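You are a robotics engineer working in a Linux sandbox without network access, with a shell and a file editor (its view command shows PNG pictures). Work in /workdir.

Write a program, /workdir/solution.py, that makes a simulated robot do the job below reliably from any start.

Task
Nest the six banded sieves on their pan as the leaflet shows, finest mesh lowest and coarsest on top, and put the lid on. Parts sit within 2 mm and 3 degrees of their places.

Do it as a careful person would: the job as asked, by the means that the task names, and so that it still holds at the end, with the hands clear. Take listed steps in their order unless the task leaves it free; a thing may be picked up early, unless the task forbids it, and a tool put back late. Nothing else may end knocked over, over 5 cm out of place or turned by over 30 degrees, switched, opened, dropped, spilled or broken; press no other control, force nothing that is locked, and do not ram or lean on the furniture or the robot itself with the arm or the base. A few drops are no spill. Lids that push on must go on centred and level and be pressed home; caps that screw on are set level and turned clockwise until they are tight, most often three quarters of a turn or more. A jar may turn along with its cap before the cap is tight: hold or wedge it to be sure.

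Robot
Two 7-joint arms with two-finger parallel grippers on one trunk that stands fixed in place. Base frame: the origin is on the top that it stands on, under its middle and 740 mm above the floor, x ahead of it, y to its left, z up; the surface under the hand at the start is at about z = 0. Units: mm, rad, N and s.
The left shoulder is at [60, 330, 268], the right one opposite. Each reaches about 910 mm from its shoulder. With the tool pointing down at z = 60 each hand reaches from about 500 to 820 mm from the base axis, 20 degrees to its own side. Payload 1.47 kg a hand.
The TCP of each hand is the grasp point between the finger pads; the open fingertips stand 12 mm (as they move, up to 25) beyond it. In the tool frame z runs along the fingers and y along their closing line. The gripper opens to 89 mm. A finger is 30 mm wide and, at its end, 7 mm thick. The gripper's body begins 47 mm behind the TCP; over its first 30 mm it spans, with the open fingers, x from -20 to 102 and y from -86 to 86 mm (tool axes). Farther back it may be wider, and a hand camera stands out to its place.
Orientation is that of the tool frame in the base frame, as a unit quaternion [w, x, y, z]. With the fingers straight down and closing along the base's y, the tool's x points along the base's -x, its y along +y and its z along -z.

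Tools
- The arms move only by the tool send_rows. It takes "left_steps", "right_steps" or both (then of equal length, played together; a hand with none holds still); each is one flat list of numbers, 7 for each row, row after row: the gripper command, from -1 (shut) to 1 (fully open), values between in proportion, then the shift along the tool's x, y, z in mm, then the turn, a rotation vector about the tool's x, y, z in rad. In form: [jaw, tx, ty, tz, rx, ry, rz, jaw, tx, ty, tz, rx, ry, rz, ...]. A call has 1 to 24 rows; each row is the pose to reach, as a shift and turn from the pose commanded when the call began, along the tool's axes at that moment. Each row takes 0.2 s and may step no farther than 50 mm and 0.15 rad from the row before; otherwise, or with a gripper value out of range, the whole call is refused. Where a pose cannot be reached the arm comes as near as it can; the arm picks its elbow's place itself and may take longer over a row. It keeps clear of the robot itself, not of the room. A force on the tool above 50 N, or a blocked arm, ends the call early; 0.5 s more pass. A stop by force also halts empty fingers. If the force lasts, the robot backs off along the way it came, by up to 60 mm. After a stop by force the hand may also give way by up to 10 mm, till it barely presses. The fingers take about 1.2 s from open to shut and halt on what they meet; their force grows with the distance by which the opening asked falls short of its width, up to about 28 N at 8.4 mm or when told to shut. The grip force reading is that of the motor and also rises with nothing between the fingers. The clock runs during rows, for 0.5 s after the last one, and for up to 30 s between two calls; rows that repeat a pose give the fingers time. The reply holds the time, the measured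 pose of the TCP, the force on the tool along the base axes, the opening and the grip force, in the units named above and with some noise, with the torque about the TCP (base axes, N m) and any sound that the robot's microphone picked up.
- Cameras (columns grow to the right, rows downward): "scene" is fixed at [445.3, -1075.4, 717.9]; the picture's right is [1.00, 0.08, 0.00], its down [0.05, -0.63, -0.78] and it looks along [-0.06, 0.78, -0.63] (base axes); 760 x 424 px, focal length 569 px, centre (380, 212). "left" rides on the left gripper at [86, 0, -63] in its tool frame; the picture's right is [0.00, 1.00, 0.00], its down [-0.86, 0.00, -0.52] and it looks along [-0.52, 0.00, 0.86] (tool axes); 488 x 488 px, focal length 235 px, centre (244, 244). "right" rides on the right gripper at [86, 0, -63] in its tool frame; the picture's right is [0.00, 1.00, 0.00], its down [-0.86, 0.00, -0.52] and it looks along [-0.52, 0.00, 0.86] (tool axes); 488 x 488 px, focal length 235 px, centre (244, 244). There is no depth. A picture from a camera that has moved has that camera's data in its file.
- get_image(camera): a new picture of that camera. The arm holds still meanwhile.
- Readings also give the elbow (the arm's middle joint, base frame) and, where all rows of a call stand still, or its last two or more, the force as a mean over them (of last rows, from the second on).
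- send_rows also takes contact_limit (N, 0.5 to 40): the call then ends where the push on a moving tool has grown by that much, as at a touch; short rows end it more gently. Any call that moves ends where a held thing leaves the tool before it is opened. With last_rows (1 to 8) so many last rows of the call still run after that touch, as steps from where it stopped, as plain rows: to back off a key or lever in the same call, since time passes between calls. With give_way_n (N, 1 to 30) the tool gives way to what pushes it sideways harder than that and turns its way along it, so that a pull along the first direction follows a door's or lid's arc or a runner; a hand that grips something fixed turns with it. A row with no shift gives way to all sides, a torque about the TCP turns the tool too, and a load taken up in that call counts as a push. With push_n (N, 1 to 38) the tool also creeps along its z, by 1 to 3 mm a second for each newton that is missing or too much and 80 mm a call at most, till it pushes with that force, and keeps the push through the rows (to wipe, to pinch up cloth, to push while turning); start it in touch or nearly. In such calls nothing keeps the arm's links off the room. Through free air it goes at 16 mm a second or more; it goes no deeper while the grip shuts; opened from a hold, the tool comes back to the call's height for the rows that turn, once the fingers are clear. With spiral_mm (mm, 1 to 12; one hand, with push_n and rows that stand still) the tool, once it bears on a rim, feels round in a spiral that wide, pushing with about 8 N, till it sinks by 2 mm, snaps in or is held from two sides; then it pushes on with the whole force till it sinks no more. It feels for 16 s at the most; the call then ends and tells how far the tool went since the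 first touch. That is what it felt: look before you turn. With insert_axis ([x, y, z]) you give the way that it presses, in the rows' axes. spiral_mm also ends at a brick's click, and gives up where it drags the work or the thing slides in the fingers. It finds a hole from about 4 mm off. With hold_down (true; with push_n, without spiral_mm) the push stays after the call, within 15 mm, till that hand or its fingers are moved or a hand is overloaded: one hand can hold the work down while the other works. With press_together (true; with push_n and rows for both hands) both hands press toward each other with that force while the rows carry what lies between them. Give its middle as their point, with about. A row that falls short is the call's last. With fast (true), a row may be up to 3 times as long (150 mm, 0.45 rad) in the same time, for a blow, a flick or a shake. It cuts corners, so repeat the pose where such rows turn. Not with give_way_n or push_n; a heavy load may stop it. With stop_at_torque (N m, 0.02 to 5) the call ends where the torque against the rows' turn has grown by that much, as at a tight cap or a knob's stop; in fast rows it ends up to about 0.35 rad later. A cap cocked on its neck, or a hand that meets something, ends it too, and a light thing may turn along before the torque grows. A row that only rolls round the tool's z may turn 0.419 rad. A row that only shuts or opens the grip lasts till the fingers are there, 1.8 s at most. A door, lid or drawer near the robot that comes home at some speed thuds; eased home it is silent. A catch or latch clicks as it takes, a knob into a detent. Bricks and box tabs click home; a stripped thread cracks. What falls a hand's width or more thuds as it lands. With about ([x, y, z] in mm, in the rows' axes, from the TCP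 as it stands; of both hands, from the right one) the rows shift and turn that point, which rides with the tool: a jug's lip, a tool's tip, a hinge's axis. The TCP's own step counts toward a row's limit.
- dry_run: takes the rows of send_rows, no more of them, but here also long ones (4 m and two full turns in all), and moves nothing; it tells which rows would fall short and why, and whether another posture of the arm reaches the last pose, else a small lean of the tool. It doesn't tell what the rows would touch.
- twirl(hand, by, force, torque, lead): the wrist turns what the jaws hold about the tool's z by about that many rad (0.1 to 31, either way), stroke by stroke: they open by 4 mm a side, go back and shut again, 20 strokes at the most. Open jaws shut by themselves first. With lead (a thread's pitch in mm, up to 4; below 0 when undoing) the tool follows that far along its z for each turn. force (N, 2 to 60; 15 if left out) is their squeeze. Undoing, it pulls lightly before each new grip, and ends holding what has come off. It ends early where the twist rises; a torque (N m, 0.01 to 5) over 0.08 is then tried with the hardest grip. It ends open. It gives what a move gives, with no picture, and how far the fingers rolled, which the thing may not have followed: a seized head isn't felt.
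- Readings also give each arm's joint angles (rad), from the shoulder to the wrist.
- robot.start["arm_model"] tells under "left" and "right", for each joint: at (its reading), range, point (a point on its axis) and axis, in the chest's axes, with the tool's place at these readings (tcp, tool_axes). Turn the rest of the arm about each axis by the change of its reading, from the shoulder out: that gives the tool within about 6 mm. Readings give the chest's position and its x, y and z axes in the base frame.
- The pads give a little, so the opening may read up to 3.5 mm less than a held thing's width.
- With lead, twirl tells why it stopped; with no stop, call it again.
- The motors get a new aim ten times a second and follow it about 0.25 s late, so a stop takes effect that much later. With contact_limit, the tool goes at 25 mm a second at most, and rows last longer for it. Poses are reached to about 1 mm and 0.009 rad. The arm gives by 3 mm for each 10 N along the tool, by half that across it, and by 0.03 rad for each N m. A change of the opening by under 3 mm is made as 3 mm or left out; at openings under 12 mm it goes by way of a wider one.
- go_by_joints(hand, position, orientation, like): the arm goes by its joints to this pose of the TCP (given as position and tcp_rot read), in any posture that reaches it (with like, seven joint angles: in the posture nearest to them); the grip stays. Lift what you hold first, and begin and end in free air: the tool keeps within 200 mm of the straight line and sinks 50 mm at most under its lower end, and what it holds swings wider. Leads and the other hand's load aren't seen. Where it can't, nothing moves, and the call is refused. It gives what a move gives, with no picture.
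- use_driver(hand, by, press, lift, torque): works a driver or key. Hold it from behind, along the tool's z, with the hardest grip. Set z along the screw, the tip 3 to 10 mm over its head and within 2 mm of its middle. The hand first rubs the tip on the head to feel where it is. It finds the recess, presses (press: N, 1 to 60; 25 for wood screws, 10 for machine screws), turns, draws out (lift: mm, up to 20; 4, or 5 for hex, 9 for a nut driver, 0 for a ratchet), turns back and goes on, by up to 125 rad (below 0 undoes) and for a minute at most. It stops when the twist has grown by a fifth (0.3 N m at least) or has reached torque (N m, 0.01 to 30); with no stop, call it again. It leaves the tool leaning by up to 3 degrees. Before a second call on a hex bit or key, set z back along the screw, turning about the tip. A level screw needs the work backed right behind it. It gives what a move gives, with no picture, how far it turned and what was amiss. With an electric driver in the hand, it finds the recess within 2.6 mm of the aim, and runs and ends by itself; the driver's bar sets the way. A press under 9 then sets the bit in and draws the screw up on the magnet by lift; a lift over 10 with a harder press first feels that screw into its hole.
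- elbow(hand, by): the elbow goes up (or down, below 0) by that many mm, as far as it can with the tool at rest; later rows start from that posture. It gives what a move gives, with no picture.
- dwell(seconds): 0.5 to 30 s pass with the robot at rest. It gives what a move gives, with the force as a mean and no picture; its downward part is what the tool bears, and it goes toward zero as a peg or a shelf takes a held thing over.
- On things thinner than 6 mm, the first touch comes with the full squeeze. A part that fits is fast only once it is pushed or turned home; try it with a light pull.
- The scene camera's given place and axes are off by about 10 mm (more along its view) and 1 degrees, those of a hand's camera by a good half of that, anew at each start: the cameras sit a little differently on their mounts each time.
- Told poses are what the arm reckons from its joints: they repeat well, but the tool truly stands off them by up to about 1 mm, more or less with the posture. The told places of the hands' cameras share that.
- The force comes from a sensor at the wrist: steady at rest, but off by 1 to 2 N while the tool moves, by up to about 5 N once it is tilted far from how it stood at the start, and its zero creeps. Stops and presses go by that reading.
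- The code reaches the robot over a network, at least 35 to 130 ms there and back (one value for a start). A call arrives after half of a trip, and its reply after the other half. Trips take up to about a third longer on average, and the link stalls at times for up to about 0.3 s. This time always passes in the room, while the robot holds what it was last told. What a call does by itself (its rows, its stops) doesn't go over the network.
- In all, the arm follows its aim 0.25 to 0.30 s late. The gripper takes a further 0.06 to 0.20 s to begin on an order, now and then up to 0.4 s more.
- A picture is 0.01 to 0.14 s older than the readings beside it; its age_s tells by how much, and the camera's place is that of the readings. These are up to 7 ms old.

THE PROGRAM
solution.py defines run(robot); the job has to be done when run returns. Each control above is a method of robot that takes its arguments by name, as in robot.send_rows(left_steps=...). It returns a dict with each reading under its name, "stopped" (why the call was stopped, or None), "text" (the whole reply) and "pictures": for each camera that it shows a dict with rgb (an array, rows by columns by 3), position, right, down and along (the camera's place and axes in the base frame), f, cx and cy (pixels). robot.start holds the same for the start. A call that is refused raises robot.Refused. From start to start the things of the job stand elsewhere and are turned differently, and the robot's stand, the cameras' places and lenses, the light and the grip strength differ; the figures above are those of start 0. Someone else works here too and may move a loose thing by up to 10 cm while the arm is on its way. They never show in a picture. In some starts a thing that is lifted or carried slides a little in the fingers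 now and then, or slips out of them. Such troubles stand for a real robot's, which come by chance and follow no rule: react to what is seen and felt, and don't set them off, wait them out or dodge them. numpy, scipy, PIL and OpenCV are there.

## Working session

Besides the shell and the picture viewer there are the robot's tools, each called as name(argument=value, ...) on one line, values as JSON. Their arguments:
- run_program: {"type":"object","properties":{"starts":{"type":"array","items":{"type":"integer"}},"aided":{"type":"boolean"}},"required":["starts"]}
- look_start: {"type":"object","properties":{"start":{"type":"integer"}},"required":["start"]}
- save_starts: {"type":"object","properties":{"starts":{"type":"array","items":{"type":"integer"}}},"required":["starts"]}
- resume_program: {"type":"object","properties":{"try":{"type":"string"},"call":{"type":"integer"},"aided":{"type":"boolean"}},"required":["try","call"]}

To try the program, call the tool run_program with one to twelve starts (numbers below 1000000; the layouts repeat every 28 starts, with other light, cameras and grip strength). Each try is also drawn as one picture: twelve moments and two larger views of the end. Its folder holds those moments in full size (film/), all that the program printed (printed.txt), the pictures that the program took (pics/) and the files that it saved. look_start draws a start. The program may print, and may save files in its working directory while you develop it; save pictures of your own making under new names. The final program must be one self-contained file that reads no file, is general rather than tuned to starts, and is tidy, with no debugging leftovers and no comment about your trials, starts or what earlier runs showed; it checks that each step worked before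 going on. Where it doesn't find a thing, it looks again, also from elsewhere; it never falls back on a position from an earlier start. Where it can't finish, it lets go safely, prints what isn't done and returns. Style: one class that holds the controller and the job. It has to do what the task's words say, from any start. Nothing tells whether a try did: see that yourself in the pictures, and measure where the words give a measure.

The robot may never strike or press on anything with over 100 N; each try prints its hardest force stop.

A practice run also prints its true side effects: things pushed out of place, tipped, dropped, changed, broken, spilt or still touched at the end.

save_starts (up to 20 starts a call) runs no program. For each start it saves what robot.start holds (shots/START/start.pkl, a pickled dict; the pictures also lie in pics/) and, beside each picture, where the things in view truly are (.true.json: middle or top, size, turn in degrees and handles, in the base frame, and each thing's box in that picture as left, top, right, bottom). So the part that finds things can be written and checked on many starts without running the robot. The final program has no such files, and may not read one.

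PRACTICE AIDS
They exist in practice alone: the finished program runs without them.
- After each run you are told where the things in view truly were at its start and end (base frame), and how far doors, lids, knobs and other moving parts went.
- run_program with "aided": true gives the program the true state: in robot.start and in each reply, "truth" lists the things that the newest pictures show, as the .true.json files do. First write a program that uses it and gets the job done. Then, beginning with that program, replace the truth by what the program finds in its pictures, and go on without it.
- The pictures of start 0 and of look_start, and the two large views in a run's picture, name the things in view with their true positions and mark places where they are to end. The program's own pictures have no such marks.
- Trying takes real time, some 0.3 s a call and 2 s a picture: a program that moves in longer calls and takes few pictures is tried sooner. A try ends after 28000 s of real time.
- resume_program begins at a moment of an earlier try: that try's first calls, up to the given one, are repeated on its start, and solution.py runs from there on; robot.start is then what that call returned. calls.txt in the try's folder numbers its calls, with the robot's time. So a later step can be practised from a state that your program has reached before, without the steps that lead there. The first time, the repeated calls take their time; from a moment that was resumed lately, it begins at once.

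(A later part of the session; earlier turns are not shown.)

```bash
cd /workdir; ls dev runs | head -120; wc -l dev/p*.py; cat dev/build.sh; cat dev/p0_head.py dev/p1_motion.py
```

```text
dev:
base.py
build.sh
e1.py
e2.py
kin.py
lf.py
lib.py
ov.py
ov2.py
p0_head.py
p1_motion.py
p2_see.py
p3_parts.py
p4_job.py
show.py
t3.py
t4.py
t_alarm.py
t_bw.py
t_bw2.py
t_col.py
t_fit.py
t_geo.py
t_geo2.py
t_leaf.py
t_p3.py
t_plan.py
t_poly.py
t_rec.py
t_res.py
t_ring.py
t_room.py
t_sight.py
t_yaw.py
util.py
wrap.py
x_press.py
x_seat.py
x_twist.py
zoom.py

runs:
002_start3
003_start0
004_start0
005_start0
006_start0
006_start13
006_start5
007_start2
007_start4
007_start7
008_start1
008_start10
008_start11
008_start12
008_start28
008_start3
008_start30
008_start33
008_start35
008_start41
008_start6
008_start9
009_start28
009_start30
009_start33
009_start35
  100 dev/p0_head.py
  366 dev/p1_motion.py
  143 dev/p2_see.py
  177 dev/p3_parts.py
  368 dev/p4_job.py
 1154 total
#!/bin/bash
cd /workdir
cat dev/p0_head.py dev/p1_motion.py dev/p2_see.py dev/p3_parts.py dev/p4_job.py > solution.py
[ "$1" = dev ] && cat dev/wrap.py >> solution.py
python3 -m py_compile solution.py && rm -rf __pycache__; wc -l solution.py
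"""Nest six banded sieves on their pan, finest mesh lowest, and put the lid on.

Units are mm, rad and N, in the base frame unless said otherwise. The place of a part is the middle
of its top rim (`centre`) and the direction that its open side, or the lid's knob, faces (`normal`).
"""
from collections import Counter
from itertools import product
from types import SimpleNamespace as Record

import cv2
import numpy as np
from scipy import ndimage
from scipy.optimize import least_squares
from scipy.sparse.csgraph import dijkstra
from scipy.spatial.transform import Rotation

HANDS = ("left", "right")
UP = np.array([0.0, 0.0, 1.0])

# The job, from the bottom of the stack to its top, as the leaflet shows it.
SIEVES = ("red", "blue", "yellow", "green", "white", "black")
ORDER = ("pan",) + SIEVES + ("lid",)
SHAPES = ("red", "pan", "yellow", "lid")  # in outline, the other sieves look like the red one

# The parts.
HEIGHT = {"pan": 30.0, "lid": 10.0, **{name: 38.0 for name in SIEVES}}  # underside to top rim
SKIRT = 8.0  # how far a part sinks into the one below
RADIUS, BORE = 52.5, 49.5  # of the flat top of a rim, outside and inside
BAND_RADIUS, BAND_TOP, BAND_BOTTOM = 51.5, 4.3, 29.0  # the coloured band; depths under the rim
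MESH_DEPTH = 27.3
WALL_GRIP = 50.0  # from a sieve's axis to the middle of the fingers that hold its wall
KNOB_HEIGHT, KNOB_WIDTH = 23.0, 22.0
FACET = np.pi / 8  # rims aren't quite round: a part goes fully home once in each such turn

# Heights over a part's place: to look at it, to leave from under an overhang, and to align it.
HOVER, LOW_LIFT, ABOVE_SEAT = 70, 30, 50

# The leaflet: a sheet that leans back from its front edge, over a flat foot.
SHEET_WIDTH, SHEET_LENGTH, SHEET_LEAN, SHEET_FOOT = 420.0, 297.0, 0.48, 195.0
# Its drawings: across, up the sheet, width, height and how colourful each one is.
DRAWINGS = ((-154, 192, 68, 44, 1.0), (-76, 213, 70, 46, 1.0), (-76, 167, 70, 44, 0.5),
            (2, 217, 62, 38, 0.9), (2, 172, 62, 52, 0.45), (80, 219, 52, 34, 1.0),
            (80, 174, 52, 56, 0.4), (157, 220, 44, 30, 1.0), (157, 175, 44, 60, 0.4),
            (-156, 59, 42, 92, 0.45), (-78, 59, 38, 92, 0.4), (0, 59, 34, 92, 0.45),
            (80, 72, 50, 110, 0.9), (157, 70, 62, 62, 1.0))

# The arm's links, and spheres that cover it: link, centre in the link's frame, radius.
UPPER_ARM, FOREARM, WRIST = np.array([[52.5, 0, 293], [-77.5, 0, 342.5], [-76, 0, 247]])
ARM = np.array([
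    (0, 0, 0, -250, 66), (0, -55, 0, -235, 42), (0, 0, 0, -190, 56), (0, 0, 0, -130, 56),
    (0, 0, 0, -70, 56), (0, 0, 0, 0, 60), (1, 0, 75, 0, 58), (1, 0, 80, 65, 56),
    (1, 0, 10, 110, 64), (2, 10, 10, 200, 56), (2, 52, 15, 293, 60), (3, 0, -75, 0, 55),
    (3, -60, -80, 65, 55), (3, -77, -5, 90, 58), (3, -77, 0, 170, 50), (4, 0, -30, -115, 45),
    (4, 0, -65, -55, 38), (4, 0, -55, 0, 48), (5, 0, 0, 0, 50), (5, -76, 0, -10, 50),
    (5, -76, 0, 50, 45), (6, 0, 0, -145, 52), (6, 0, 18, -110, 40), (6, 0, -18, -110, 40),
    (6, 0, 22, -70, 32), (6, 0, -22, -70, 32), (6, -45, 0, -102, 32), (6, 58, 0, -92, 15),
    (6, 90, 0, -68, 22)], float)
LEVERS = np.array([600, 600, 300, 450, 250, 250, 110])  # about how far each joint moves things, per rad
COLUMN, SHOULDER, FORE = 6, 10, 15  # where the fixed column and the shoulder end, and the wrist begins
# One finger: x, y, z and radius in the tool frame, and the share of the opening that adds to y.
FINGER = np.array([(-8, 4, 15, 10, 0.5), (8, 4, 15, 10, 0.5), (0, 8, -3, 18, 0.5),
                   (0, 16, -25, 20, 0.5), (0, 42, -45, 24, 0.25)])
FULL_OPENING = 89.0
CAMERA = np.array([86.0, 0.0, -63.0])  # in the tool frame
# The mast between the arms, with its foot, bracket and head.
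MAST = np.array([(0, 0, 10, 52), (0, 0, 55, 50), (58, 12, 102, 24), (58, -12, 102, 24), (25, 0, 102, 32), (-70, 0, 110, 45),
                 (-110, 0, 820, 110)]
                + [(-160 * t, 0, 110 + 600 * t, 30) for t in np.linspace(0, 1, 18)], float)


class SieveStacker:
    """The controller of both arms, and the job."""

    class Retry(Exception):
        """A step didn't work out; look again and try anew."""

    def __init__(self, robot):
        self.robot = robot
        self.state = robot.start
        model = robot.start["arm_model"]
        chest = np.array(robot.start["chest position"], float)
        self.shoulder = {h: chest + model[h]["point"][0] for h in HANDS}
        self.mirror = {h: np.sign(model[h]["axis"][0][2]) for h in HANDS}
        self.limits = {h: np.array(model[h]["range"], float) for h in HANDS}
        self.opening = {h: FULL_OPENING for h in HANDS}  # as last asked for
        self.mount = {h: np.zeros(6) for h in HANDS}  # true shift and turn of each hand camera
        self.calibrated = set()
        self.parts = {}  # name -> place, of the parts that have been found and aren't in a hand
        self.stacked = ["pan"]
        self.placings = Counter()  # how often each part has been set on the stack
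        self.table_spots = []  # where parts have been seen standing on the table
        self.held = None  # hand, name and place (tool frame) of the part being carried
        self.leaflet = None
        self.wall = None
        self.working = None  # the hand that was used last
        self.resting = None  # the hand that waits out of the way
        self.margin = 2.0  # the least gap between the covering spheres at a grip
        self.last_place = np.array([200.0, 0.0, 0.0])  # around which a search begins
        self.random = np.random.default_rng(0)

    # ------------------------------------------------------------------ kinematics

    @staticmethod
    def unit(v):
        return v / np.maximum(np.linalg.norm(v, axis=-1, keepdims=True), 1e-9)

    @staticmethod
    def turn(axis, angle):
        """Rotation matrices about the y or the z axis."""
        angle = np.asarray(angle, float)
        i, j = {"y": (2, 0), "z": (0, 1)}[axis]
        matrix = np.tile(np.eye(3), angle.shape + (1, 1))
        matrix[..., i, i] = matrix[..., j, j] = np.cos(angle)
        matrix[..., j, i] = np.sin(angle)
        matrix[..., i, j] = -np.sin(angle)
        return matrix

    def pointing_down(self, yaw):
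        """Tool axes with the fingers straight down and the camera facing the heading `yaw`."""
        return self.turn("z", yaw) @ np.diag([-1.0, 1.0, -1.0])

    def tipping(self, start, end):
        """The shortest rotation that takes one direction to another."""
        axis = np.cross(start, end)
        angle = np.arctan2(np.linalg.norm(axis), start @ end)
        return Rotation.from_rotvec(self.unit(axis) * angle).as_matrix()

    def links(self, hand, q):
        """Origins and axes of an arm's seven link frames, for rows of joint angles."""
        q, m = np.atleast_2d(q), self.mirror[hand]
        axes = [np.tile(np.eye(3), (len(q), 1, 1))]
        axes.append(self.turn("z", m * q[:, 0]) @ self.turn("y", q[:, 1]))
        for axis, angle in (("z", m * q[:, 2]), ("y", q[:, 3]), ("z", m * q[:, 4]),
                            ("y", q[:, 5]), ("z", m * q[:, 6] + np.pi)):
            axes.append(axes[-1] @ self.turn(axis, angle))
        shoulder = np.tile(self.shoulder[hand], (len(q), 1))
        elbow = shoulder + axes[2] @ UPPER_ARM
        wrist = elbow + axes[3] @ FOREARM
        origins = [shoulder, shoulder, shoulder, elbow, wrist, wrist, wrist + axes[5] @ WRIST]
        return np.stack(origins, 1), np.stack(axes, 1)

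    def solve(self, hand, position, axes, swing=0.0):
        """Elbow-up joint angles for rows of tool poses, NaN where there are none.

        `swing` turns the wrist about the tool, out of the upright plane through the shoulder.
        """
        reach = np.atleast_2d(position) - self.shoulder[hand]
        axes = np.broadcast_to(axes, (len(reach), 3, 3))
        heading = np.arctan2(reach[:, 1], reach[:, 0]) + swing
        z6 = axes[:, :, 2]
        y6 = self.unit(np.cross(np.c_[np.cos(heading), np.sin(heading), 0 * heading], z6))
        x6 = np.cross(y6, z6)
        wrist = reach - WRIST[0] * x6 - WRIST[2] * z6
        upper, fore = np.linalg.norm(UPPER_ARM), np.linalg.norm(FOREARM)
        with np.errstate(invalid="ignore"):
            bend = np.arccos(((wrist ** 2).sum(1) - upper ** 2 - fore ** 2) / (2 * upper * fore))
            q4 = bend + np.arctan2(*UPPER_ARM[::2]) - np.arctan2(*FOREARM[::2])
            seen = self.turn("y", -q4) @ UPPER_ARM + FOREARM  # the wrist in the forearm's axes
            along_x, along_z = (wrist * x6).sum(1), (wrist * z6).sum(1)
            q6 = np.arctan2(-along_x, along_z) - np.arccos(seen[:, 2] / np.hypot(along_x, along_z))
        z4 = np.cos(q6)[:, None] * z6 - np.sin(q6)[:, None] * x6
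        x4 = (wrist - seen[:, 2:] * z4) / seen[:, :1]
        y4 = np.cross(z4, x4)
        r3 = np.stack([x4, y4, z4], -1) @ self.turn("y", -q4)
        side = np.where(r3[:, 2, 0] <= 0, 1.0, -1.0)
        q1 = np.arctan2(side * r3[:, 1, 2], side * r3[:, 0, 2])
        q2 = side * np.arccos(np.clip(r3[:, 2, 2], -1, 1))
        q3 = np.arctan2(side * r3[:, 2, 1], -side * r3[:, 2, 0])
        q5 = np.arctan2(-(y6 * x4).sum(1), (y6 * y4).sum(1))
        q7 = np.arctan2(-(axes[:, :, 0] * y6).sum(1), -(axes[:, :, 0] * x6).sum(1))
        m = self.mirror[hand]
        q = np.c_[m * q1, q2, m * q3, q4, m * q5, (q6 + np.pi) % (2 * np.pi) - np.pi, m * q7]
        room = np.array([0.1, 0.1, 1.6, 0.04, 1.0, 0.1, 0.3])  # kept to each joint's stops
        low, high = self.limits[hand].T
        q[~((q > low + room) & (q < high - room) & (bend[:, None] > 0.3)).all(1)] = np.nan
        return q

    def joints(self, hand):
        return np.array(self.state[hand + "_joint angles"], float)

    def pose(self, hand):
        w, x, y, z = self.state[hand + "_tcp_rot"]
        position = np.array(self.state[hand + "_position"], float)
        return position, Rotation.from_quat([x, y, z, w]).as_matrix()

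    # ------------------------------------------------------------------ keeping clear

    def spheres(self, hand, q, opening, load=None):
        """Centres and radii of spheres over the arm, its fingers and its load, in this order."""
        table = [ARM * [1, 1, self.mirror[hand], 1, 1]]
        for side in (-1, 1):
            y = side * (FINGER[:, 1] + opening * FINGER[:, 4])
            table.append(np.c_[np.full(len(y), 6), FINGER[:, 0], y, FINGER[:, 2:4]])
        if load is not None:
            size = max(HEIGHT[load.name] / 2, 12)
            middle = load.centre - load.normal * HEIGHT[load.name] / 2
            ring = middle + (RADIUS + 4 - size) * self.around(load.normal, 14)
            table.append(np.c_[np.full(len(ring), 6), ring, np.full(len(ring), size + 2)])
        table = np.vstack(table)
        link = table[:, 0].astype(int)
        origins, axes = self.links(hand, q)
        return origins[:, link] + np.einsum("nsij,sj->nsi", axes[:, link], table[:, 1:4]), table[:, 4]

    def around(self, normal, count):
        """Evenly spread directions square to `normal`."""
        first = self.unit(np.cross(normal, [0, 1, 0] if abs(normal[1]) < 0.9 else [1, 0, 0]))
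        angle = np.linspace(0, 2 * np.pi, count, endpoint=False)[:, None]
        return np.cos(angle) * first + np.sin(angle) * np.cross(normal, first)

    @staticmethod
    def other(hand):
        return HANDS[1 - HANDS.index(hand)]

    @staticmethod
    def part_distance(part, points):
        """How far points are outside the cylinder that encloses a part."""
        offset = points - part.centre
        height = offset @ part.normal
        out = np.sqrt(np.maximum((offset ** 2).sum(-1) - height ** 2, 0)) - RADIUS
        above = np.maximum(height - (KNOB_HEIGHT if part.name == "lid" else 0),
                           -HEIGHT[part.name] - height)
        return np.hypot(np.maximum(out, 0), np.maximum(above, 0)) + np.minimum(np.maximum(out, above), 0)

    def room_distance(self, points):
        """How far points are from the leaflet and from the strip along the wall behind it."""
        offset = points - self.leaflet.origin
        behind = offset @ self.leaflet.back
        sheet = np.maximum.reduce([
            points[..., 2] * np.sin(SHEET_LEAN) - behind * np.cos(SHEET_LEAN),
            -behind, behind - SHEET_FOOT, points[..., 2] - SHEET_LENGTH * np.cos(SHEET_LEAN),
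            np.abs(offset @ self.leaflet.across) - SHEET_WIDTH / 2])
        strip = np.where(points[..., 2] < 150, 115.0, 80.0)  # things along the wall, and fittings on it
        return np.minimum(sheet - 12, self.wall.distance - strip - points @ self.wall.normal)

    def clearance(self, hand, q, opening, load=None, touching=(), other_q=None):
        """The least gap of an arm and its load to anything else, for rows of joint angles.

        The fingers and the load may touch the table and the parts named in `touching`.
        """
        q = np.atleast_2d(q)
        result = np.full(len(q), -np.inf)
        valid = ~np.isnan(q).any(1)
        if not valid.any():
            return result
        centres, radii = self.spheres(hand, q[valid], opening, load)
        moving, size = centres[:, COLUMN:], radii[COLUMN:]
        gripping = np.arange(COLUMN, len(radii)) >= len(ARM)
        gap = np.where(gripping & bool(touching), np.inf, moving[..., 2])
        gap = np.minimum(gap, self.room_distance(moving))
        for part in self.parts.values():
            if load is None or part.name != load.name:
                distance = self.part_distance(part, moving)
                gap = np.minimum(gap, np.where(gripping & (part.name in touching), np.inf, distance))
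        other = self.other(hand)
        fixed, fixed_size = self.spheres(
            other, self.joints(other) if other_q is None else other_q, FULL_OPENING)
        fixed, fixed_size = np.vstack([fixed[0], MAST[:, :3]]), np.r_[fixed_size + 10, MAST[:, 3]]
        squares = (moving ** 2).sum(-1)[..., None] - 2 * moving @ fixed.T + (fixed ** 2).sum(1)
        gap = np.minimum(gap, (np.sqrt(np.maximum(squares, 0)) - fixed_size).min(-1)) - size
        own = np.linalg.norm(centres[:, FORE:, None] - centres[:, None, :SHOULDER], axis=-1)
        own = (own - radii[FORE:, None] - radii[:SHOULDER]).min((1, 2))
        result[valid] = np.minimum(gap.min(1), own + 8)
        return result

    def route(self, hand, start, goal, opening, load=None, other_q=None, effort=3, known=None):
        """Postures that lead freely from `start` to `goal` by straight moves of the joints, or None.

        `known` is such a route that was found earlier; it is kept if it is still free.
        """
        def gaps(q):
            return self.clearance(hand, q, opening, load, other_q=other_q)

        def free(first, last):
            steps = np.linspace(first, last, int(np.abs(last - first) @ LEVERS / 15) + 2)
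            near_ends = np.abs(steps[:, None] - ends) @ LEVERS / 15 + end_gaps - 1.5  # these may be tight
            needed = np.minimum(near_ends.min(1), wanted)
            return (gaps(steps[::5]) >= needed[::5]).all() and (gaps(steps) >= needed).all()

        ends = np.array([start, goal])
        end_gaps = gaps(ends)
        tool = self.links(hand, ends)[0][:, 6]
        radius, heading = np.hypot(*(tool - self.shoulder[hand])[:, :2].T), ends[:, 0] + ends[:, 2] * np.cos(ends[:, 1])
        wanted = 7
        if known and all(free(first, last) for first, last in zip([start, *known], known)):
            return known
        for wanted, count, wide in ((18, 150, 0.4), (18, 500, 1.0), (10, 900, 1.0))[:effort]:
            if free(start, goal):
                return [goal]
            share, chance = self.random.uniform(-0.1, 1.1, count), wide * self.random.normal(size=(4, count))
            vias = self.high_postures(
                hand, np.interp(share, [0, 1], heading) + 0.2 * chance[0],
                np.clip(np.interp(share, [0, 1], radius) + 120 * chance[1], 180, 690),
                np.interp(share, [0, 1], tool[:, 2]) + 150 * np.abs(chance[2]),
                np.interp(share, [0, 1], ends[:, 6]) + chance[3])
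            nodes = np.vstack([ends, vias[gaps(vias) >= wanted][:300]])
            costs = (np.abs(nodes[:, None] - nodes) @ LEVERS) ** 2 + 3e4
            tested = set()
            for _ in range(150):
                previous = dijkstra(costs, indices=1, return_predecessors=True)[1]
                path = [0]
                while previous[path[-1]] >= 0:
                    path.append(previous[path[-1]])
                blocked = [leg for leg in zip(path, path[1:]) if leg not in tested and not free(*nodes[list(leg)])]
                tested.update(zip(path, path[1:]))
                if len(path) == 1:
                    break
                if not blocked:
                    way = [0]
                    while way[-1] < len(path) - 1:
                        way.append(next(i for i in range(len(path) - 1, way[-1], -1)
                                        if i == way[-1] + 1 or free(nodes[path[way[-1]]], nodes[path[i]])))
                    return [nodes[path[i]] for i in way[1:]]
                for first, last in blocked:
                    costs[first, last] = costs[last, first] = np.inf
        return None

    # ------------------------------------------------------------------ moving

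    def load_of(self, hand):
        return self.held if self.held is not None and self.held.hand == hand else None

    def call(self, control, **arguments):
        """Use a control that moves or waits; tell why it stopped early, if it did."""
        try:
            self.state = getattr(self.robot, control)(**arguments)
        except self.robot.Refused as refusal:
            raise self.Retry(f"{control} was refused: {refusal}")
        if self.held is not None and not self.grip_holds(self.held.hand, self.held.name):
            name, self.last_place, self.held = self.held.name, self.held_place().centre, None
            raise self.Retry(f"the {name} part slipped out of the fingers")
        return self.state["stopped"]

    def grip_holds(self, hand, name):
        low, high = (KNOB_WIDTH - 6, KNOB_WIDTH + 5) if name == "lid" else (1.5, 11.0)
        return low < self.state[hand + "_opening"] < high

    def play(self, hand, steps, **manner):
        """Send one hand along rows of shifts and turns, with the grip as it is."""
        rows = np.c_[np.full(len(steps), 2 * self.opening[hand] / FULL_OPENING - 1), steps]
        stopped = self.call("send_rows", **{hand + "_steps": rows.ravel().tolist()}, **manner)
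        if stopped and "contact_limit" not in manner:
            raise self.Retry(f"the {hand} hand was stopped: {stopped}")
        return bool(stopped)

    def move(self, hand, position, axes=None, step=25.0, **manner):
        """Take the tool along a straight line; with a contact limit, tell whether it met something."""
        here, facing = self.pose(hand)
        shift = facing.T @ (position - here)
        spin = np.zeros(3) if axes is None else Rotation.from_matrix(facing.T @ axes).as_rotvec()
        count = int(np.clip(max(np.linalg.norm(shift) / step, np.linalg.norm(spin) / 0.1), 0, 22)) + 1
        return self.play(hand, np.outer([*np.arange(1, count + 1) / count, 1], np.r_[shift, spin]), **manner)

    def rise(self, hand, by, step=25.0):
        self.move(hand, self.pose(hand)[0] + by * UP, step=step)

    def set_opening(self, hand, opening):
        if opening != self.opening[hand]:
            self.opening[hand] = opening
            self.play(hand, np.zeros((2, 6)))

    def travel(self, hand, goal, known=None):
        """Take an arm to a posture along a free route."""
        start = self.joints(hand)
        if np.abs(goal - start).max() < 0.02:
            return
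        path = self.route(hand, start, goal, self.opening[hand], self.load_of(hand), known=known)
        if path is None:
            raise self.Retry(f"no free way for the {hand} arm")
        for end in path:
            legs = int(np.abs((end - start)[:4]).max() / 1.1) + 1
            for q in np.linspace(start, end, legs + 1)[1:]:
                origins, axes = self.links(hand, q)
                x, y, z, w = Rotation.from_matrix(axes[0, 6]).as_quat().tolist()
                stopped = self.call("go_by_joints", hand=hand, position=origins[0, 6].tolist(),
                                    orientation=[w, x, y, z], like=q.tolist())
                if stopped:
                    raise self.Retry(f"the {hand} arm was stopped: {stopped}")
            start = end

    def high_postures(self, hand, heading, radius, height, roll):
        """Postures with the fingers straight down. `heading` counts from straight ahead toward the
        other arm, `roll` from the turn of the hand at which its camera looks back at the shoulder."""
        heading, radius, height, roll = np.broadcast_arrays(heading, radius, height, roll)
        heading, roll = heading * self.mirror[hand], roll * self.mirror[hand]
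        spots = self.shoulder[hand][:2] + radius[:, None] * np.c_[np.cos(heading), np.sin(heading)]
        return self.solve(hand, np.c_[spots, height], self.pointing_down(heading + np.pi - roll))

    def rest_posture(self, hand):
        """Where an arm waits: drawn in, and turned to its own side as far as the wall lets it."""
        options = self.high_postures(hand, np.arange(0.6, -1.45, -0.1), 270.0, 440.0, -1.4)
        centres, radii = self.spheres(hand, options, FULL_OPENING)
        free = (self.room_distance(centres) - radii)[:, FORE:].min(1) > 30
        return options[-1] if free.all() else options[max(np.argmin(free) - 1, 0)]

    def make_way_for(self, hand):
        """Send the other arm to its rest, unless it is there."""
        if self.resting != self.other(hand):
            self.working, self.resting = self.other(hand), None
            self.travel(self.working, self.rest_posture(self.working))
        self.working, self.resting = hand, self.other(hand)

    # ------------------------------------------------------------------ choosing grips

    @staticmethod
    def grip_on(hand, name, side):
        """A part's place in the tool frame: a sieve is held by its wall, the lid by its knob."""
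        centre = [0, 0, 29.0] if name == "lid" else [0, side * WALL_GRIP, 2.0]
        return Record(hand=hand, name=name, centre=np.array(centre, float), normal=-UP)

    @staticmethod
    def opening_for(name):
        return KNOB_WIDTH + 20 if name == "lid" else 24.0

    def approaches(self, grip, place, lifts, turning=False):
        """Ways for a hand to be at a part's place with this grip, and to be straight above it.

        `lifts` pairs each height with whether the hand holds the part there. Gives the tool's axes
        and the posture at each lift for every way that is free, the best way first. With `turning`
        the hand also needs room to turn the part a little to either side.
        """
        hand = grip.hand
        yaw, swing = (a.ravel() for a in np.meshgrid(np.arange(36) * np.pi / 18, [0, -0.4, 0.4, -0.8, 0.8]))
        axes = self.tipping(UP, place.normal) @ self.pointing_down(yaw)
        position = place.centre - axes @ grip.centre
        touching = [name for name, part in self.parts.items() if np.hypot(*(part.centre - place.centre)[:2]) < 100]
        rest = self.rest_posture(self.other(hand))
        gap, postures = np.full(len(yaw), np.inf), {}
        for lift, loaded in lifts:
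            q = postures[lift] = self.solve(hand, position + lift * place.normal, axes, swing)
            q[gap < self.margin] = np.nan
            gap = np.minimum(gap, self.clearance(hand, q, self.opening_for(grip.name),
                                                 grip if loaded else None, touching, rest))
        if turning:
            gap = ndimage.minimum_filter1d(gap.reshape(-1, 36), 3, mode="wrap").ravel()
        cost = (60 / (np.clip(gap, 0, 40) + 4) - np.minimum(gap, 0) + 4 * np.abs(swing) + 0.3 * np.abs(q[:, 6]) ** 2
                + 8 * np.maximum(q[:, 3] - 2.85, 0) + 3 * np.maximum(1.2 - q[:, 3], 0))
        return [Record(cost=cost[i], axes=axes[i], q={lift: q[i] for lift, q in postures.items()})
                for i in np.argsort(cost) if gap[i] > self.margin]

    def ways_onto(self, grip, seat):
        return self.approaches(grip, seat, [(lift, True) for lift in (0, HOVER, 25, ABOVE_SEAT)], True)

    def plan_transfer(self, part, seat):
        """The grip, lift and postures with which to take a part and bring it over a seat."""
        options = []
        for hand in HANDS:
            for side in (1,) if part.name == "lid" else (1, -1):
                grip = self.grip_on(hand, part.name, side)
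                puts = self.ways_onto(grip, seat)
                for lift, penalty in ((HOVER, 0), (LOW_LIFT, 6)) if puts else ():
                    picks = self.approaches(grip, part, [(0, False), (LOW_LIFT, True), (HOVER, lift == HOVER)])
                    for pick, put in product(picks[:12], puts[:6]):
                        cost = pick.cost + put.cost + 0.5 * abs(pick.q[0][6] - put.q[0][6]) + penalty
                        cost += 2.5 * (hand != self.working) + 2.5 * (hand not in self.calibrated)
                        options.append(Record(cost=cost, grip=grip, pick=pick, put=put, lift=lift))
        options.sort(key=lambda option: option.cost)
        for effort, plan in product((1, 3), options[:2] + options[2::max(len(options) // 10, 1)]):
            hand = plan.grip.hand
            rest = self.rest_posture(self.other(hand))
            plan.carry = self.route(hand, plan.pick.q[plan.lift], plan.put.q[ABOVE_SEAT], 5.0, plan.grip, rest, effort)
            plan.reach = plan.carry and self.route(
                hand, self.joints(hand), plan.pick.q[HOVER], self.opening_for(part.name), None, rest, effort)
            if plan.reach:
                return plan
        return None
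```

```bash
cd /workdir; cat dev/p2_see.py
```

```text
    # ------------------------------------------------------------------ pictures

    def look(self, camera):
        try:
            return self.prepare(camera, self.robot.get_image(camera=camera)["pictures"][camera])
        except self.robot.Refused as refusal:
            raise self.Retry(f"no picture from the {camera} camera: {refusal}")

    def prepare(self, camera, picture):
        """A picture with the table's tint and brightness taken out, and what stands before it."""
        rgb = np.asarray(picture["rgb"], np.float32)
        samples = rgb[::4, ::4].reshape(-1, 3)
        samples = samples[(samples.min(1) > 45) & (samples.max(1) < 250)]
        tints = samples / samples.mean(1, keepdims=True)
        tint = np.ones(3)
        for width in (0.2, 0.12, 0.08, 0.05):
            weights = np.exp(-((tints - tint) ** 2).sum(1) / width ** 2) + 1e-12
            tint = weights @ tints / weights.sum()
        colour = (rgb / (tint * (weights @ samples.mean(1)) / weights.sum())).astype(np.float32)
        red, green, blue = cv2.split(colour)
        gold = np.maximum(np.minimum(red - blue, 1.6 * (green - blue)), 0)
        blocks = [MAST]
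        for hand in HANDS:
            centres, radii = self.spheres(hand, self.joints(hand), self.state[hand + "_opening"])
            blocks.append(np.c_[centres[0], radii])
        blocks = np.vstack(blocks)
        position = np.array(picture["position"], float)
        axes = np.array([picture["right"], picture["down"], picture["along"]], float).T
        return self.mounted(Record(
            camera=camera, told=(position, axes), focal=picture["f"], colour=colour,
            gold=np.sqrt(gold + 0.1), light=np.sqrt(colour.mean(2) + 0.05),
            middle=np.array([picture["cx"], picture["cy"]]) - 0.5,
            blocks=blocks[np.linalg.norm(blocks[:, :3] - position, axis=1) > blocks[:, 3] + 30]))

    def mounted(self, view, mount=None):
        """The view with its camera's place corrected by how it truly sits on its mount."""
        mount = self.mount.get(view.camera, np.zeros(6)) if mount is None else mount
        position, axes = view.told
        return Record(**{**vars(view), "position": position + axes @ mount[:3],
                         "axes": axes @ Rotation.from_rotvec(mount[3:]).as_matrix()})

    @staticmethod
    def project(view, points):
        local = (points - view.position) @ view.axes
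        return view.middle + view.focal * local[..., :2] / np.maximum(local[..., 2:], 1e-3)

    @staticmethod
    def sample(image, pixels):
        """An image's values at a grid of pixels."""
        pixels = np.clip(pixels, -10, 3000).astype(np.float32)
        return cv2.remap(image, pixels, None, cv2.INTER_LINEAR, borderMode=cv2.BORDER_REPLICATE)

    def in_sight(self, view, points, covers=()):
        """Which points lie in a picture, hidden neither by the robot nor by the parts `covers`."""
        pixels = self.project(view, points)
        seen = ((pixels > 2) & (pixels < np.array(view.gold.shape[::-1]) - 3)).all(-1)
        rays = (points - view.position)[seen]
        length = np.linalg.norm(rays, axis=-1, keepdims=True)
        offset = view.blocks[:, :3] - view.position
        along = (rays / length) @ offset.T
        free = ~((along > 0) & (along < length)
                 & ((offset ** 2).sum(1) - along ** 2 < view.blocks[:, 3] ** 2)).any(1)
        for part in covers:
            for depth in np.linspace(0, HEIGHT[part.name] - SKIRT, 4):
                middle = part.centre - depth * part.normal - view.position
                share = (middle @ part.normal / (rays @ part.normal))[:, None]
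                free &= ((np.linalg.norm(share * rays - middle, axis=1) > RADIUS + 2.5)
                         | (np.abs(share[:, 0] - 0.5) > 0.5))
        seen[seen] = free
        return seen

    # ------------------------------------------------------------------ the leaflet and the wall

    def find_leaflet(self, view):
        """Where the pattern of the leaflet's drawings best fits a picture, and how well."""
        cell = 7.0
        across, up = np.meshgrid(np.arange(-900, 900, cell), np.arange(0, 260, cell))
        x = across[0, :int(SHEET_WIDTH / cell)] + 900 - SHEET_WIDTH / 2
        pattern = sum(ink * (np.abs(x - a) < w / 2) * (np.abs(up[:, :1] - b) < h / 2) for a, b, w, h, ink in DRAWINGS)
        pattern = cv2.GaussianBlur(pattern.astype(np.float32), (0, 0), 1.0)
        rows, columns = np.indices(view.gold.shape)
        rays = np.dstack([(np.dstack([columns, rows]) - view.middle) / view.focal, np.ones(rows.shape)])
        far = (view.position + self.unit(rays[::4, ::4]) @ view.axes.T * 1500)
        free = cv2.resize(self.in_sight(view, far).astype(np.float32), view.gold.shape[::-1])
        smooth = cv2.GaussianBlur(view.colour, (0, 0), 1.5)
        source = np.dstack([np.minimum(np.ptp(smooth, axis=2) / (smooth.max(2) + 0.3), 0.45), free])

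        def fit(yaw, distance):
            back, side = np.array([[np.cos(yaw), np.sin(yaw), 0], [np.sin(yaw), -np.cos(yaw), 0]])
            slope = back * np.sin(SHEET_LEAN) + UP * np.cos(SHEET_LEAN)
            corner = distance * back - 900 * side - view.position
            if corner @ np.cross(side, slope) > -30:
                return -1.0, None
            lens = np.array([[view.focal, 0, view.middle[0]], [0, view.focal, view.middle[1]], [0, 0, 1]])
            warp = lens @ view.axes.T @ np.c_[cell * side, cell * slope, corner]
            ink, seen = cv2.split(cv2.warpPerspective(source, warp, across.shape[::-1],
                                                      flags=cv2.INTER_LINEAR | cv2.WARP_INVERSE_MAP))
            seen *= warp[2, 0] * (across + 900) / cell + warp[2, 1] * up / cell + warp[2, 2] > 0
            count, first, second = (np.convolve((seen * ink ** power).sum(0), np.ones(len(x)), "valid") + 1e-6
                                    for power in range(3))
            both, drawn, squares = (cv2.matchTemplate(image, mask, cv2.TM_CCORR)[0] for image, mask in (
                (seen * ink, pattern), (seen, pattern), (seen, pattern ** 2)))
            spread = np.abs((second - first ** 2 / count + 0.5) * (squares - drawn ** 2 / count)) + 1e-3
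            score = (both - first * drawn / count) / np.sqrt(spread) * (count / pattern.size) ** 0.35
            best = score.argmax()
            origin = distance * back + (across[0, best] + SHEET_WIDTH / 2) * side
            return score[best], Record(origin=origin, back=back, across=side, score=score[best])

        trials = [(yaw, distance) for yaw in np.arange(-1.4, 1.4, 0.07) for distance in range(200, 850, 18)]
        _, leaflet = max((fit(*trial) for trial in trials), key=lambda result: result[0])
        for turn, shift in ((0.035, 9), (0.012, 3)) if leaflet else ():
            yaws = np.arctan2(leaflet.back[1], leaflet.back[0]) + turn * np.arange(-3, 4)
            _, leaflet = max((fit(yaw, leaflet.origin[:2] @ [np.cos(yaw), np.sin(yaw)] + shift * step)
                              for yaw in yaws for step in range(-3, 4)), key=lambda result: result[0])
        return leaflet

    def find_wall(self, views):
        """The line behind the leaflet at which the grey of the table ends."""
        across, behind = np.meshgrid(np.arange(-700, 700, 10.0), np.arange(60, 460, 5.0))
        points = self.leaflet.origin + across[..., None] * self.leaflet.across + behind[..., None] * self.leaflet.back
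        votes = np.zeros(across.shape)
        for view in views:
            colour = self.sample(view.colour, self.project(view, points))
            seen = self.in_sight(view, points) & ~self.behind_leaflet(view, points)
            brown = np.clip((colour[..., 0] - colour[..., 2]) / (colour.mean(2) + 0.05), 0, 0.35)
            step = np.where(seen[6:] & seen[:-6], brown[6:] - brown[:-6], 0)
            votes[3:-3] += cv2.blur(step, (1, 5))
        lines = [(turn, distance) for turn in np.arange(-0.2, 0.2, 0.01) for distance in range(int(SHEET_FOOT), 340, 5)]
        scores = [ndimage.map_coordinates(votes, [(distance - 60 - np.tan(turn) * across[0]) / 5,
                                                  np.arange(across.shape[1])], order=1).sum() for turn, distance in lines]
        turn, distance = lines[np.argmax(scores)] if max(scores) > 3 else (0.0, SHEET_FOOT)
        normal = self.leaflet.back * np.cos(turn) + self.leaflet.across * np.sin(turn)
        return Record(normal=normal, distance=(self.leaflet.origin + distance * self.leaflet.back) @ normal, score=max(scores))

    def behind_leaflet(self, view, points):
        """Which points the leaflet's sheet hides from a camera."""
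        slope = self.leaflet.back * np.sin(SHEET_LEAN) + UP * np.cos(SHEET_LEAN)
        axes = np.c_[self.leaflet.across, slope, np.cross(self.leaflet.across, slope)]
        eye, target = (view.position - self.leaflet.origin) @ axes, (points - self.leaflet.origin) @ axes
        hit = eye + (target - eye) * (eye[2] / (eye[2] - target[..., 2:] + 1e-9))
        return ((eye[2] * target[..., 2] < 0) & (np.abs(hit[..., 0]) < SHEET_WIDTH / 2 + 15)
                & (np.abs(hit[..., 1] - SHEET_LENGTH / 2) < SHEET_LENGTH / 2 + 15))
```

```bash
cd /workdir; cat dev/p3_parts.py
```

```text
    # ------------------------------------------------------------------ measuring parts

    def rim_edges(self, view, part, covers):
        """The edges of a part's rim, one row for each: their points, the way across them out of the
        brass, whether brightness rather than colour marks them, and whether the camera sees them."""
        out = self.around(part.normal, 120)
        inner, outer = part.centre + BORE * out, part.centre + RADIUS * out
        sight = self.unit(outer - view.position)
        side = self.unit(np.cross(sight, np.cross(part.normal, out)))
        never = np.zeros(len(out), bool)
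        if part.name == "lid":
            points = outer - (HEIGHT["lid"] - SKIRT) * part.normal * (side @ part.normal < 0)[:, None]
            return points[None], side[None], never[None], self.in_sight(view, points[None], covers)
        golden = part.name in ("pan", "yellow")  # their walls look like brass all the way down
        wall = part.centre - (BAND_BOTTOM if golden else BAND_TOP) * part.normal + BAND_RADIUS * out
        near = ((wall - outer) * side).sum(1) > 0
        sunk = BORE * out - MESH_DEPTH * (sight / (sight @ part.normal)[:, None] - part.normal)
        walled = np.linalg.norm(sunk, axis=1) > BORE + 3  # the inner wall lies behind the inner edge
        points = np.array([inner, np.where(near[:, None], wall, outer)])
        shown = [walled | (part.name != "pan"), ~(near & golden & (part.centre[2] > 50))]
        return points, np.array([-side, side]), np.array([walled, never]), self.in_sight(view, points, covers) & shown

    def fit_rim(self, view, part, spread, covers=()):
        """Fit a part's rim to a picture, within about `spread` (level, upright, tilt) of its place.

        The result also tells what share of the rim was in sight and what share of that was found.
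        """
        prior = np.diag(np.array(spread, float)[[0, 0, 1, 2, 2, 2]] ** -2.0)
        moved = np.zeros(6)
        part = Record(name=part.name, centre=part.centre, normal=part.normal)
        reach = 1.3 * max(spread[:2]) * view.focal / np.linalg.norm(part.centre - view.position)
        for width in [*np.geomspace(max(reach, 1.5), 0.6, 5), 0, 0, 0]:  # in pixels; 0 for the finish
            points, sides, bright, seen = self.rim_edges(view, part, covers)
            if seen.any(0).mean() < 0.12:
                return None
            scale = view.focal / np.maximum((points - view.position) @ view.axes[:, 2], 20)[..., None]
            steps = np.arange(-4 - 3 * width, 4.01 + 3 * width, 0.25)
            across = steps + np.where(bright, 0, 0.3)[..., None]  # colours bleed a little
            pixels = self.project(view, points[:, :, None] + (sides / scale)[:, :, None] * across[..., None])
            light, gold = (self.sample(image, pixels.reshape(-1, len(steps), 2)).reshape(across.shape)
                           for image in (view.light, view.gold))
            slopes = -4 * ndimage.gaussian_filter(np.where(bright[..., None], light, gold), (0, 1, 2.4),
                                                  order=(0, 0, 1), mode=("nearest", "wrap", "nearest"))[seen]
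            effect = (np.concatenate([sides, np.cross(points - part.centre, sides)], -1) * scale)[seen]
            if width:
                strength = ndimage.gaussian_filter1d(np.tanh(np.maximum(slopes, -0.02) / 0.08), width, axis=1)
                shape = np.linalg.cholesky(np.linalg.inv(effect.T @ effect / len(effect) / width ** 2 + prior))
                trials = self.random.normal(size=(1500, 6)) * self.random.uniform(0, 1.2, (1500, 1)) @ shape.T
                index = np.clip(np.rint((trials @ effect.T - steps[0]) * 4).astype(int), 0, len(steps) - 1)
                doubt = 0.004 * ((trials + moved) ** 2 @ np.diag(prior))
                change = trials[np.argmax(strength[np.arange(len(effect)), index].mean(1) - doubt)]
            else:
                peak = np.clip((slopes * np.exp(-steps ** 2 / 8)).argmax(1), 1, len(steps) - 2)
                before, top, after = (slopes[np.arange(len(peak)), peak + i] for i in (-1, 0, 1))
                offset = steps[peak] + 0.25 * np.clip((after - before) / np.maximum(
                    2 * (2 * top - before - after), 1e-6), -3, 3)
                weight = np.clip(top / 0.1, 0, 1) ** 2 / (1 + (offset / 0.5) ** 2)
                change = np.linalg.solve(effect.T @ (weight[:, None] * effect) + prior,
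                                         effect.T @ (weight * offset) - prior @ moved)
            moved += change
            part.centre = part.centre + change[:3]
            part.normal = Rotation.from_rotvec(change[3:]).apply(part.normal)
        part.seen = seen.any(0).mean()
        part.found = np.mean((top > 0.025) & (np.abs(offset) < 0.9))
        part.offsets = np.full(seen.shape, np.nan); part.offsets[seen] = offset
        part.tops = np.full(seen.shape, np.nan); part.tops[seen] = top
        return part

    def rings(self, view, height, covers=()):
        """Places at this height around which brass ends in a circle of a part's size."""
        cell, count = 3.0, 520
        corner = view.position[:2] + 250 * view.axes[:2, 2] - cell * count / 2
        points = np.dstack([corner + cell * np.indices((count, count)).T, np.full((count, count), height)])
        coarse = points[2::4, 2::4]
        seen = self.in_sight(view, coarse, covers) & ~self.behind_leaflet(view, coarse)
        seen = cv2.resize(seen.astype(np.float32), (count, count))
        flat = cv2.GaussianBlur(self.sample(view.gold, self.project(view, points)), (0, 0), 0.7)
        slope = np.array(np.gradient(flat)[::-1])
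        slope *= seen / (np.hypot(*slope) + 0.04)
        offset = cell * (np.indices((41, 41))[::-1] - 20.0)
        ring = np.exp(-(np.hypot(*offset) - RADIUS) ** 2 / 12)
        ring /= ring.sum()
        score = sum(cv2.filter2D(slope[i], -1, -ring * offset[i] / RADIUS) for i in range(2))
        score /= np.maximum(cv2.filter2D(seen, -1, ring), 0.7)
        peaks = (score > 0.25) & (score == ndimage.maximum_filter(score, 19))
        return list(zip(score[peaks], points[peaks]))

    def recognise(self, view, part, covers=()):
        """Which part the colours at this place show; None where the picture doesn't tell."""
        def colours(points):
            red, green, blue = cv2.split(self.sample(view.colour, self.project(view, points)) + 0.01)
            total = red + green + blue
            return total / 3, (red - green) / total, (green - blue) / total, self.in_sight(view, points, covers)

        out = self.around(part.normal, 120)
        sight = self.unit(part.centre - view.position)
        slant = sight / -(sight @ part.normal) + part.normal  # how far a ray goes sideways as it sinks
        depth = 0 if part.name == "lid" else BAND_BOTTOM
        disc = np.array([radius * out for radius in (22, 30, 36, 42)])
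        light, _, yellow, seen = colours(part.centre - depth * part.normal + disc)
        seen &= np.linalg.norm(disc - depth * slant, axis=-1) < 45
        brass = np.mean(((yellow > 0.06) | (light > 1.2))[seen]) if seen.sum() > 15 else np.nan
        if part.name == "lid":
            knob_light, _, knob_yellow, _ = colours(part.centre + 0.7 * KNOB_HEIGHT * part.normal + 4 * out[None])
            dark = brass > 0.75 and np.median(knob_light) < 0.9 * np.median(light[seen])
            return "lid" if dark and np.median(knob_yellow) < 0.06 else None

        wall = np.array([part.centre - depth * part.normal + BAND_RADIUS * out for depth in range(8, 25, 2)])
        rays = wall[4] - view.position
        facing = -(self.unit(rays) * out).sum(-1)
        width = facing * (BAND_BOTTOM - BAND_TOP) * view.focal / np.linalg.norm(rays, axis=-1)
        light, red, yellow, seen = colours(wall)
        seen = seen.all(0) & (width > 3) & (facing > max(0.15, 0.5 * facing.max()))
        if seen.sum() < 6:
            return None
        lettering = 2 * np.log(light[3:6].mean(0) / light[[0, -1]].mean(0))[seen].mean()  # lighter than the band
        light, red, yellow = (np.median(values[2:, seen]) for values in (light, red, yellow))
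        grey = abs(red) < 0.04 and abs(yellow) < 0.05 and not brass > 0.5
        tests = {"red": red > 0.08 and yellow < 0.5 * red,
                 "blue": yellow < -0.04,
                 "green": red < -0.035 and yellow > 0.03,
                 "yellow": yellow > 0.1 and red > 0 and brass < 0.4,
                 "pan": yellow > max(0.07, red) and red > 0.03 and brass > 0.75,
                 "white": grey and light > 0.45 and light - lettering > 0.75 and width.max() > 5.5,
                 "black": grey and light - lettering < 0.5}
        return next((name for name, passed in tests.items() if passed), None)

    def covers_of(self, view, centre):
        """The known parts, in a hand or not, that may hide a rim at this place."""
        parts = [part for part in self.parts.values() if np.linalg.norm(part.centre - centre) > 60]
        return parts + ([self.held_place()] if self.held is not None else [])

    def sightings(self, view):
        """The parts that a picture shows, standing on the table or as the top of the stack."""
        load = [self.held_place()] if self.held is not None else []
        top = self.stacked[-1]
        levels = [(self.rim_height(top) - HEIGHT[top], (top,))] * (top != "pan") + [(0.0, SHAPES)]
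        found = []
        for base, shapes in levels:
            spots = [ring for height in (12, 28, 44) for ring in self.rings(view, base + height, load)]
            for _, spot in sorted(spots, key=lambda ring: -ring[0]):
                ray = spot - view.position
                if np.hypot(*ray[:2]) > -1.5 * ray[2] or any(np.linalg.norm(
                        self.seen_at(view, spot, part.centre[2]) - part.centre) < 50 for part in found):
                    continue
                fits = [self.standing_at(view, spot, shape, base, load) for shape in shapes]
                fits = [fit for fit in fits if fit and (fit.name == top if base else fit.name not in self.stacked[1:])]
                if fits:
                    found.append(max(fits, key=lambda fit: fit.found))
        return found

    @staticmethod
    def seen_at(view, point, height):
        """The place at this height that a camera sees in line with a point."""
        ray = point - view.position
        return view.position + ray * (height - view.position[2]) / ray[2]

    def standing_at(self, view, spot, shape, base, covers):
        """The part of this shape, standing at the height `base`, that a ring of brass belongs to."""
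        height = base + HEIGHT[shape]
        for depth in (0, BAND_BOTTOM) if shape in ("pan", "yellow") else (0,):
            centre = self.seen_at(view, spot, height - depth) + depth * UP
            part = self.fit_rim(view, Record(name=shape, centre=centre, normal=UP), (5, 5, 0.01), covers)
            if part is None or part.seen < 0.5 or part.found < (0.8 if shape == "lid" else 0.6):
                continue
            part.name = self.recognise(view, part, covers)
            alike = part.name == shape or (shape == "red" and part.name not in SHAPES + (None,))
            if alike and abs(part.centre[2] - height) < 10 + 0.03 * (view.position[2] - height):
                part.centre, part.normal = self.seen_at(view, part.centre, height), UP
                return part
        return None

    @staticmethod
    def rim_height(name):
        """How high the top rim of a part is in the finished stack."""
        return SKIRT + sum(HEIGHT[below] - SKIRT for below in ORDER[:ORDER.index(name) + 1])
```

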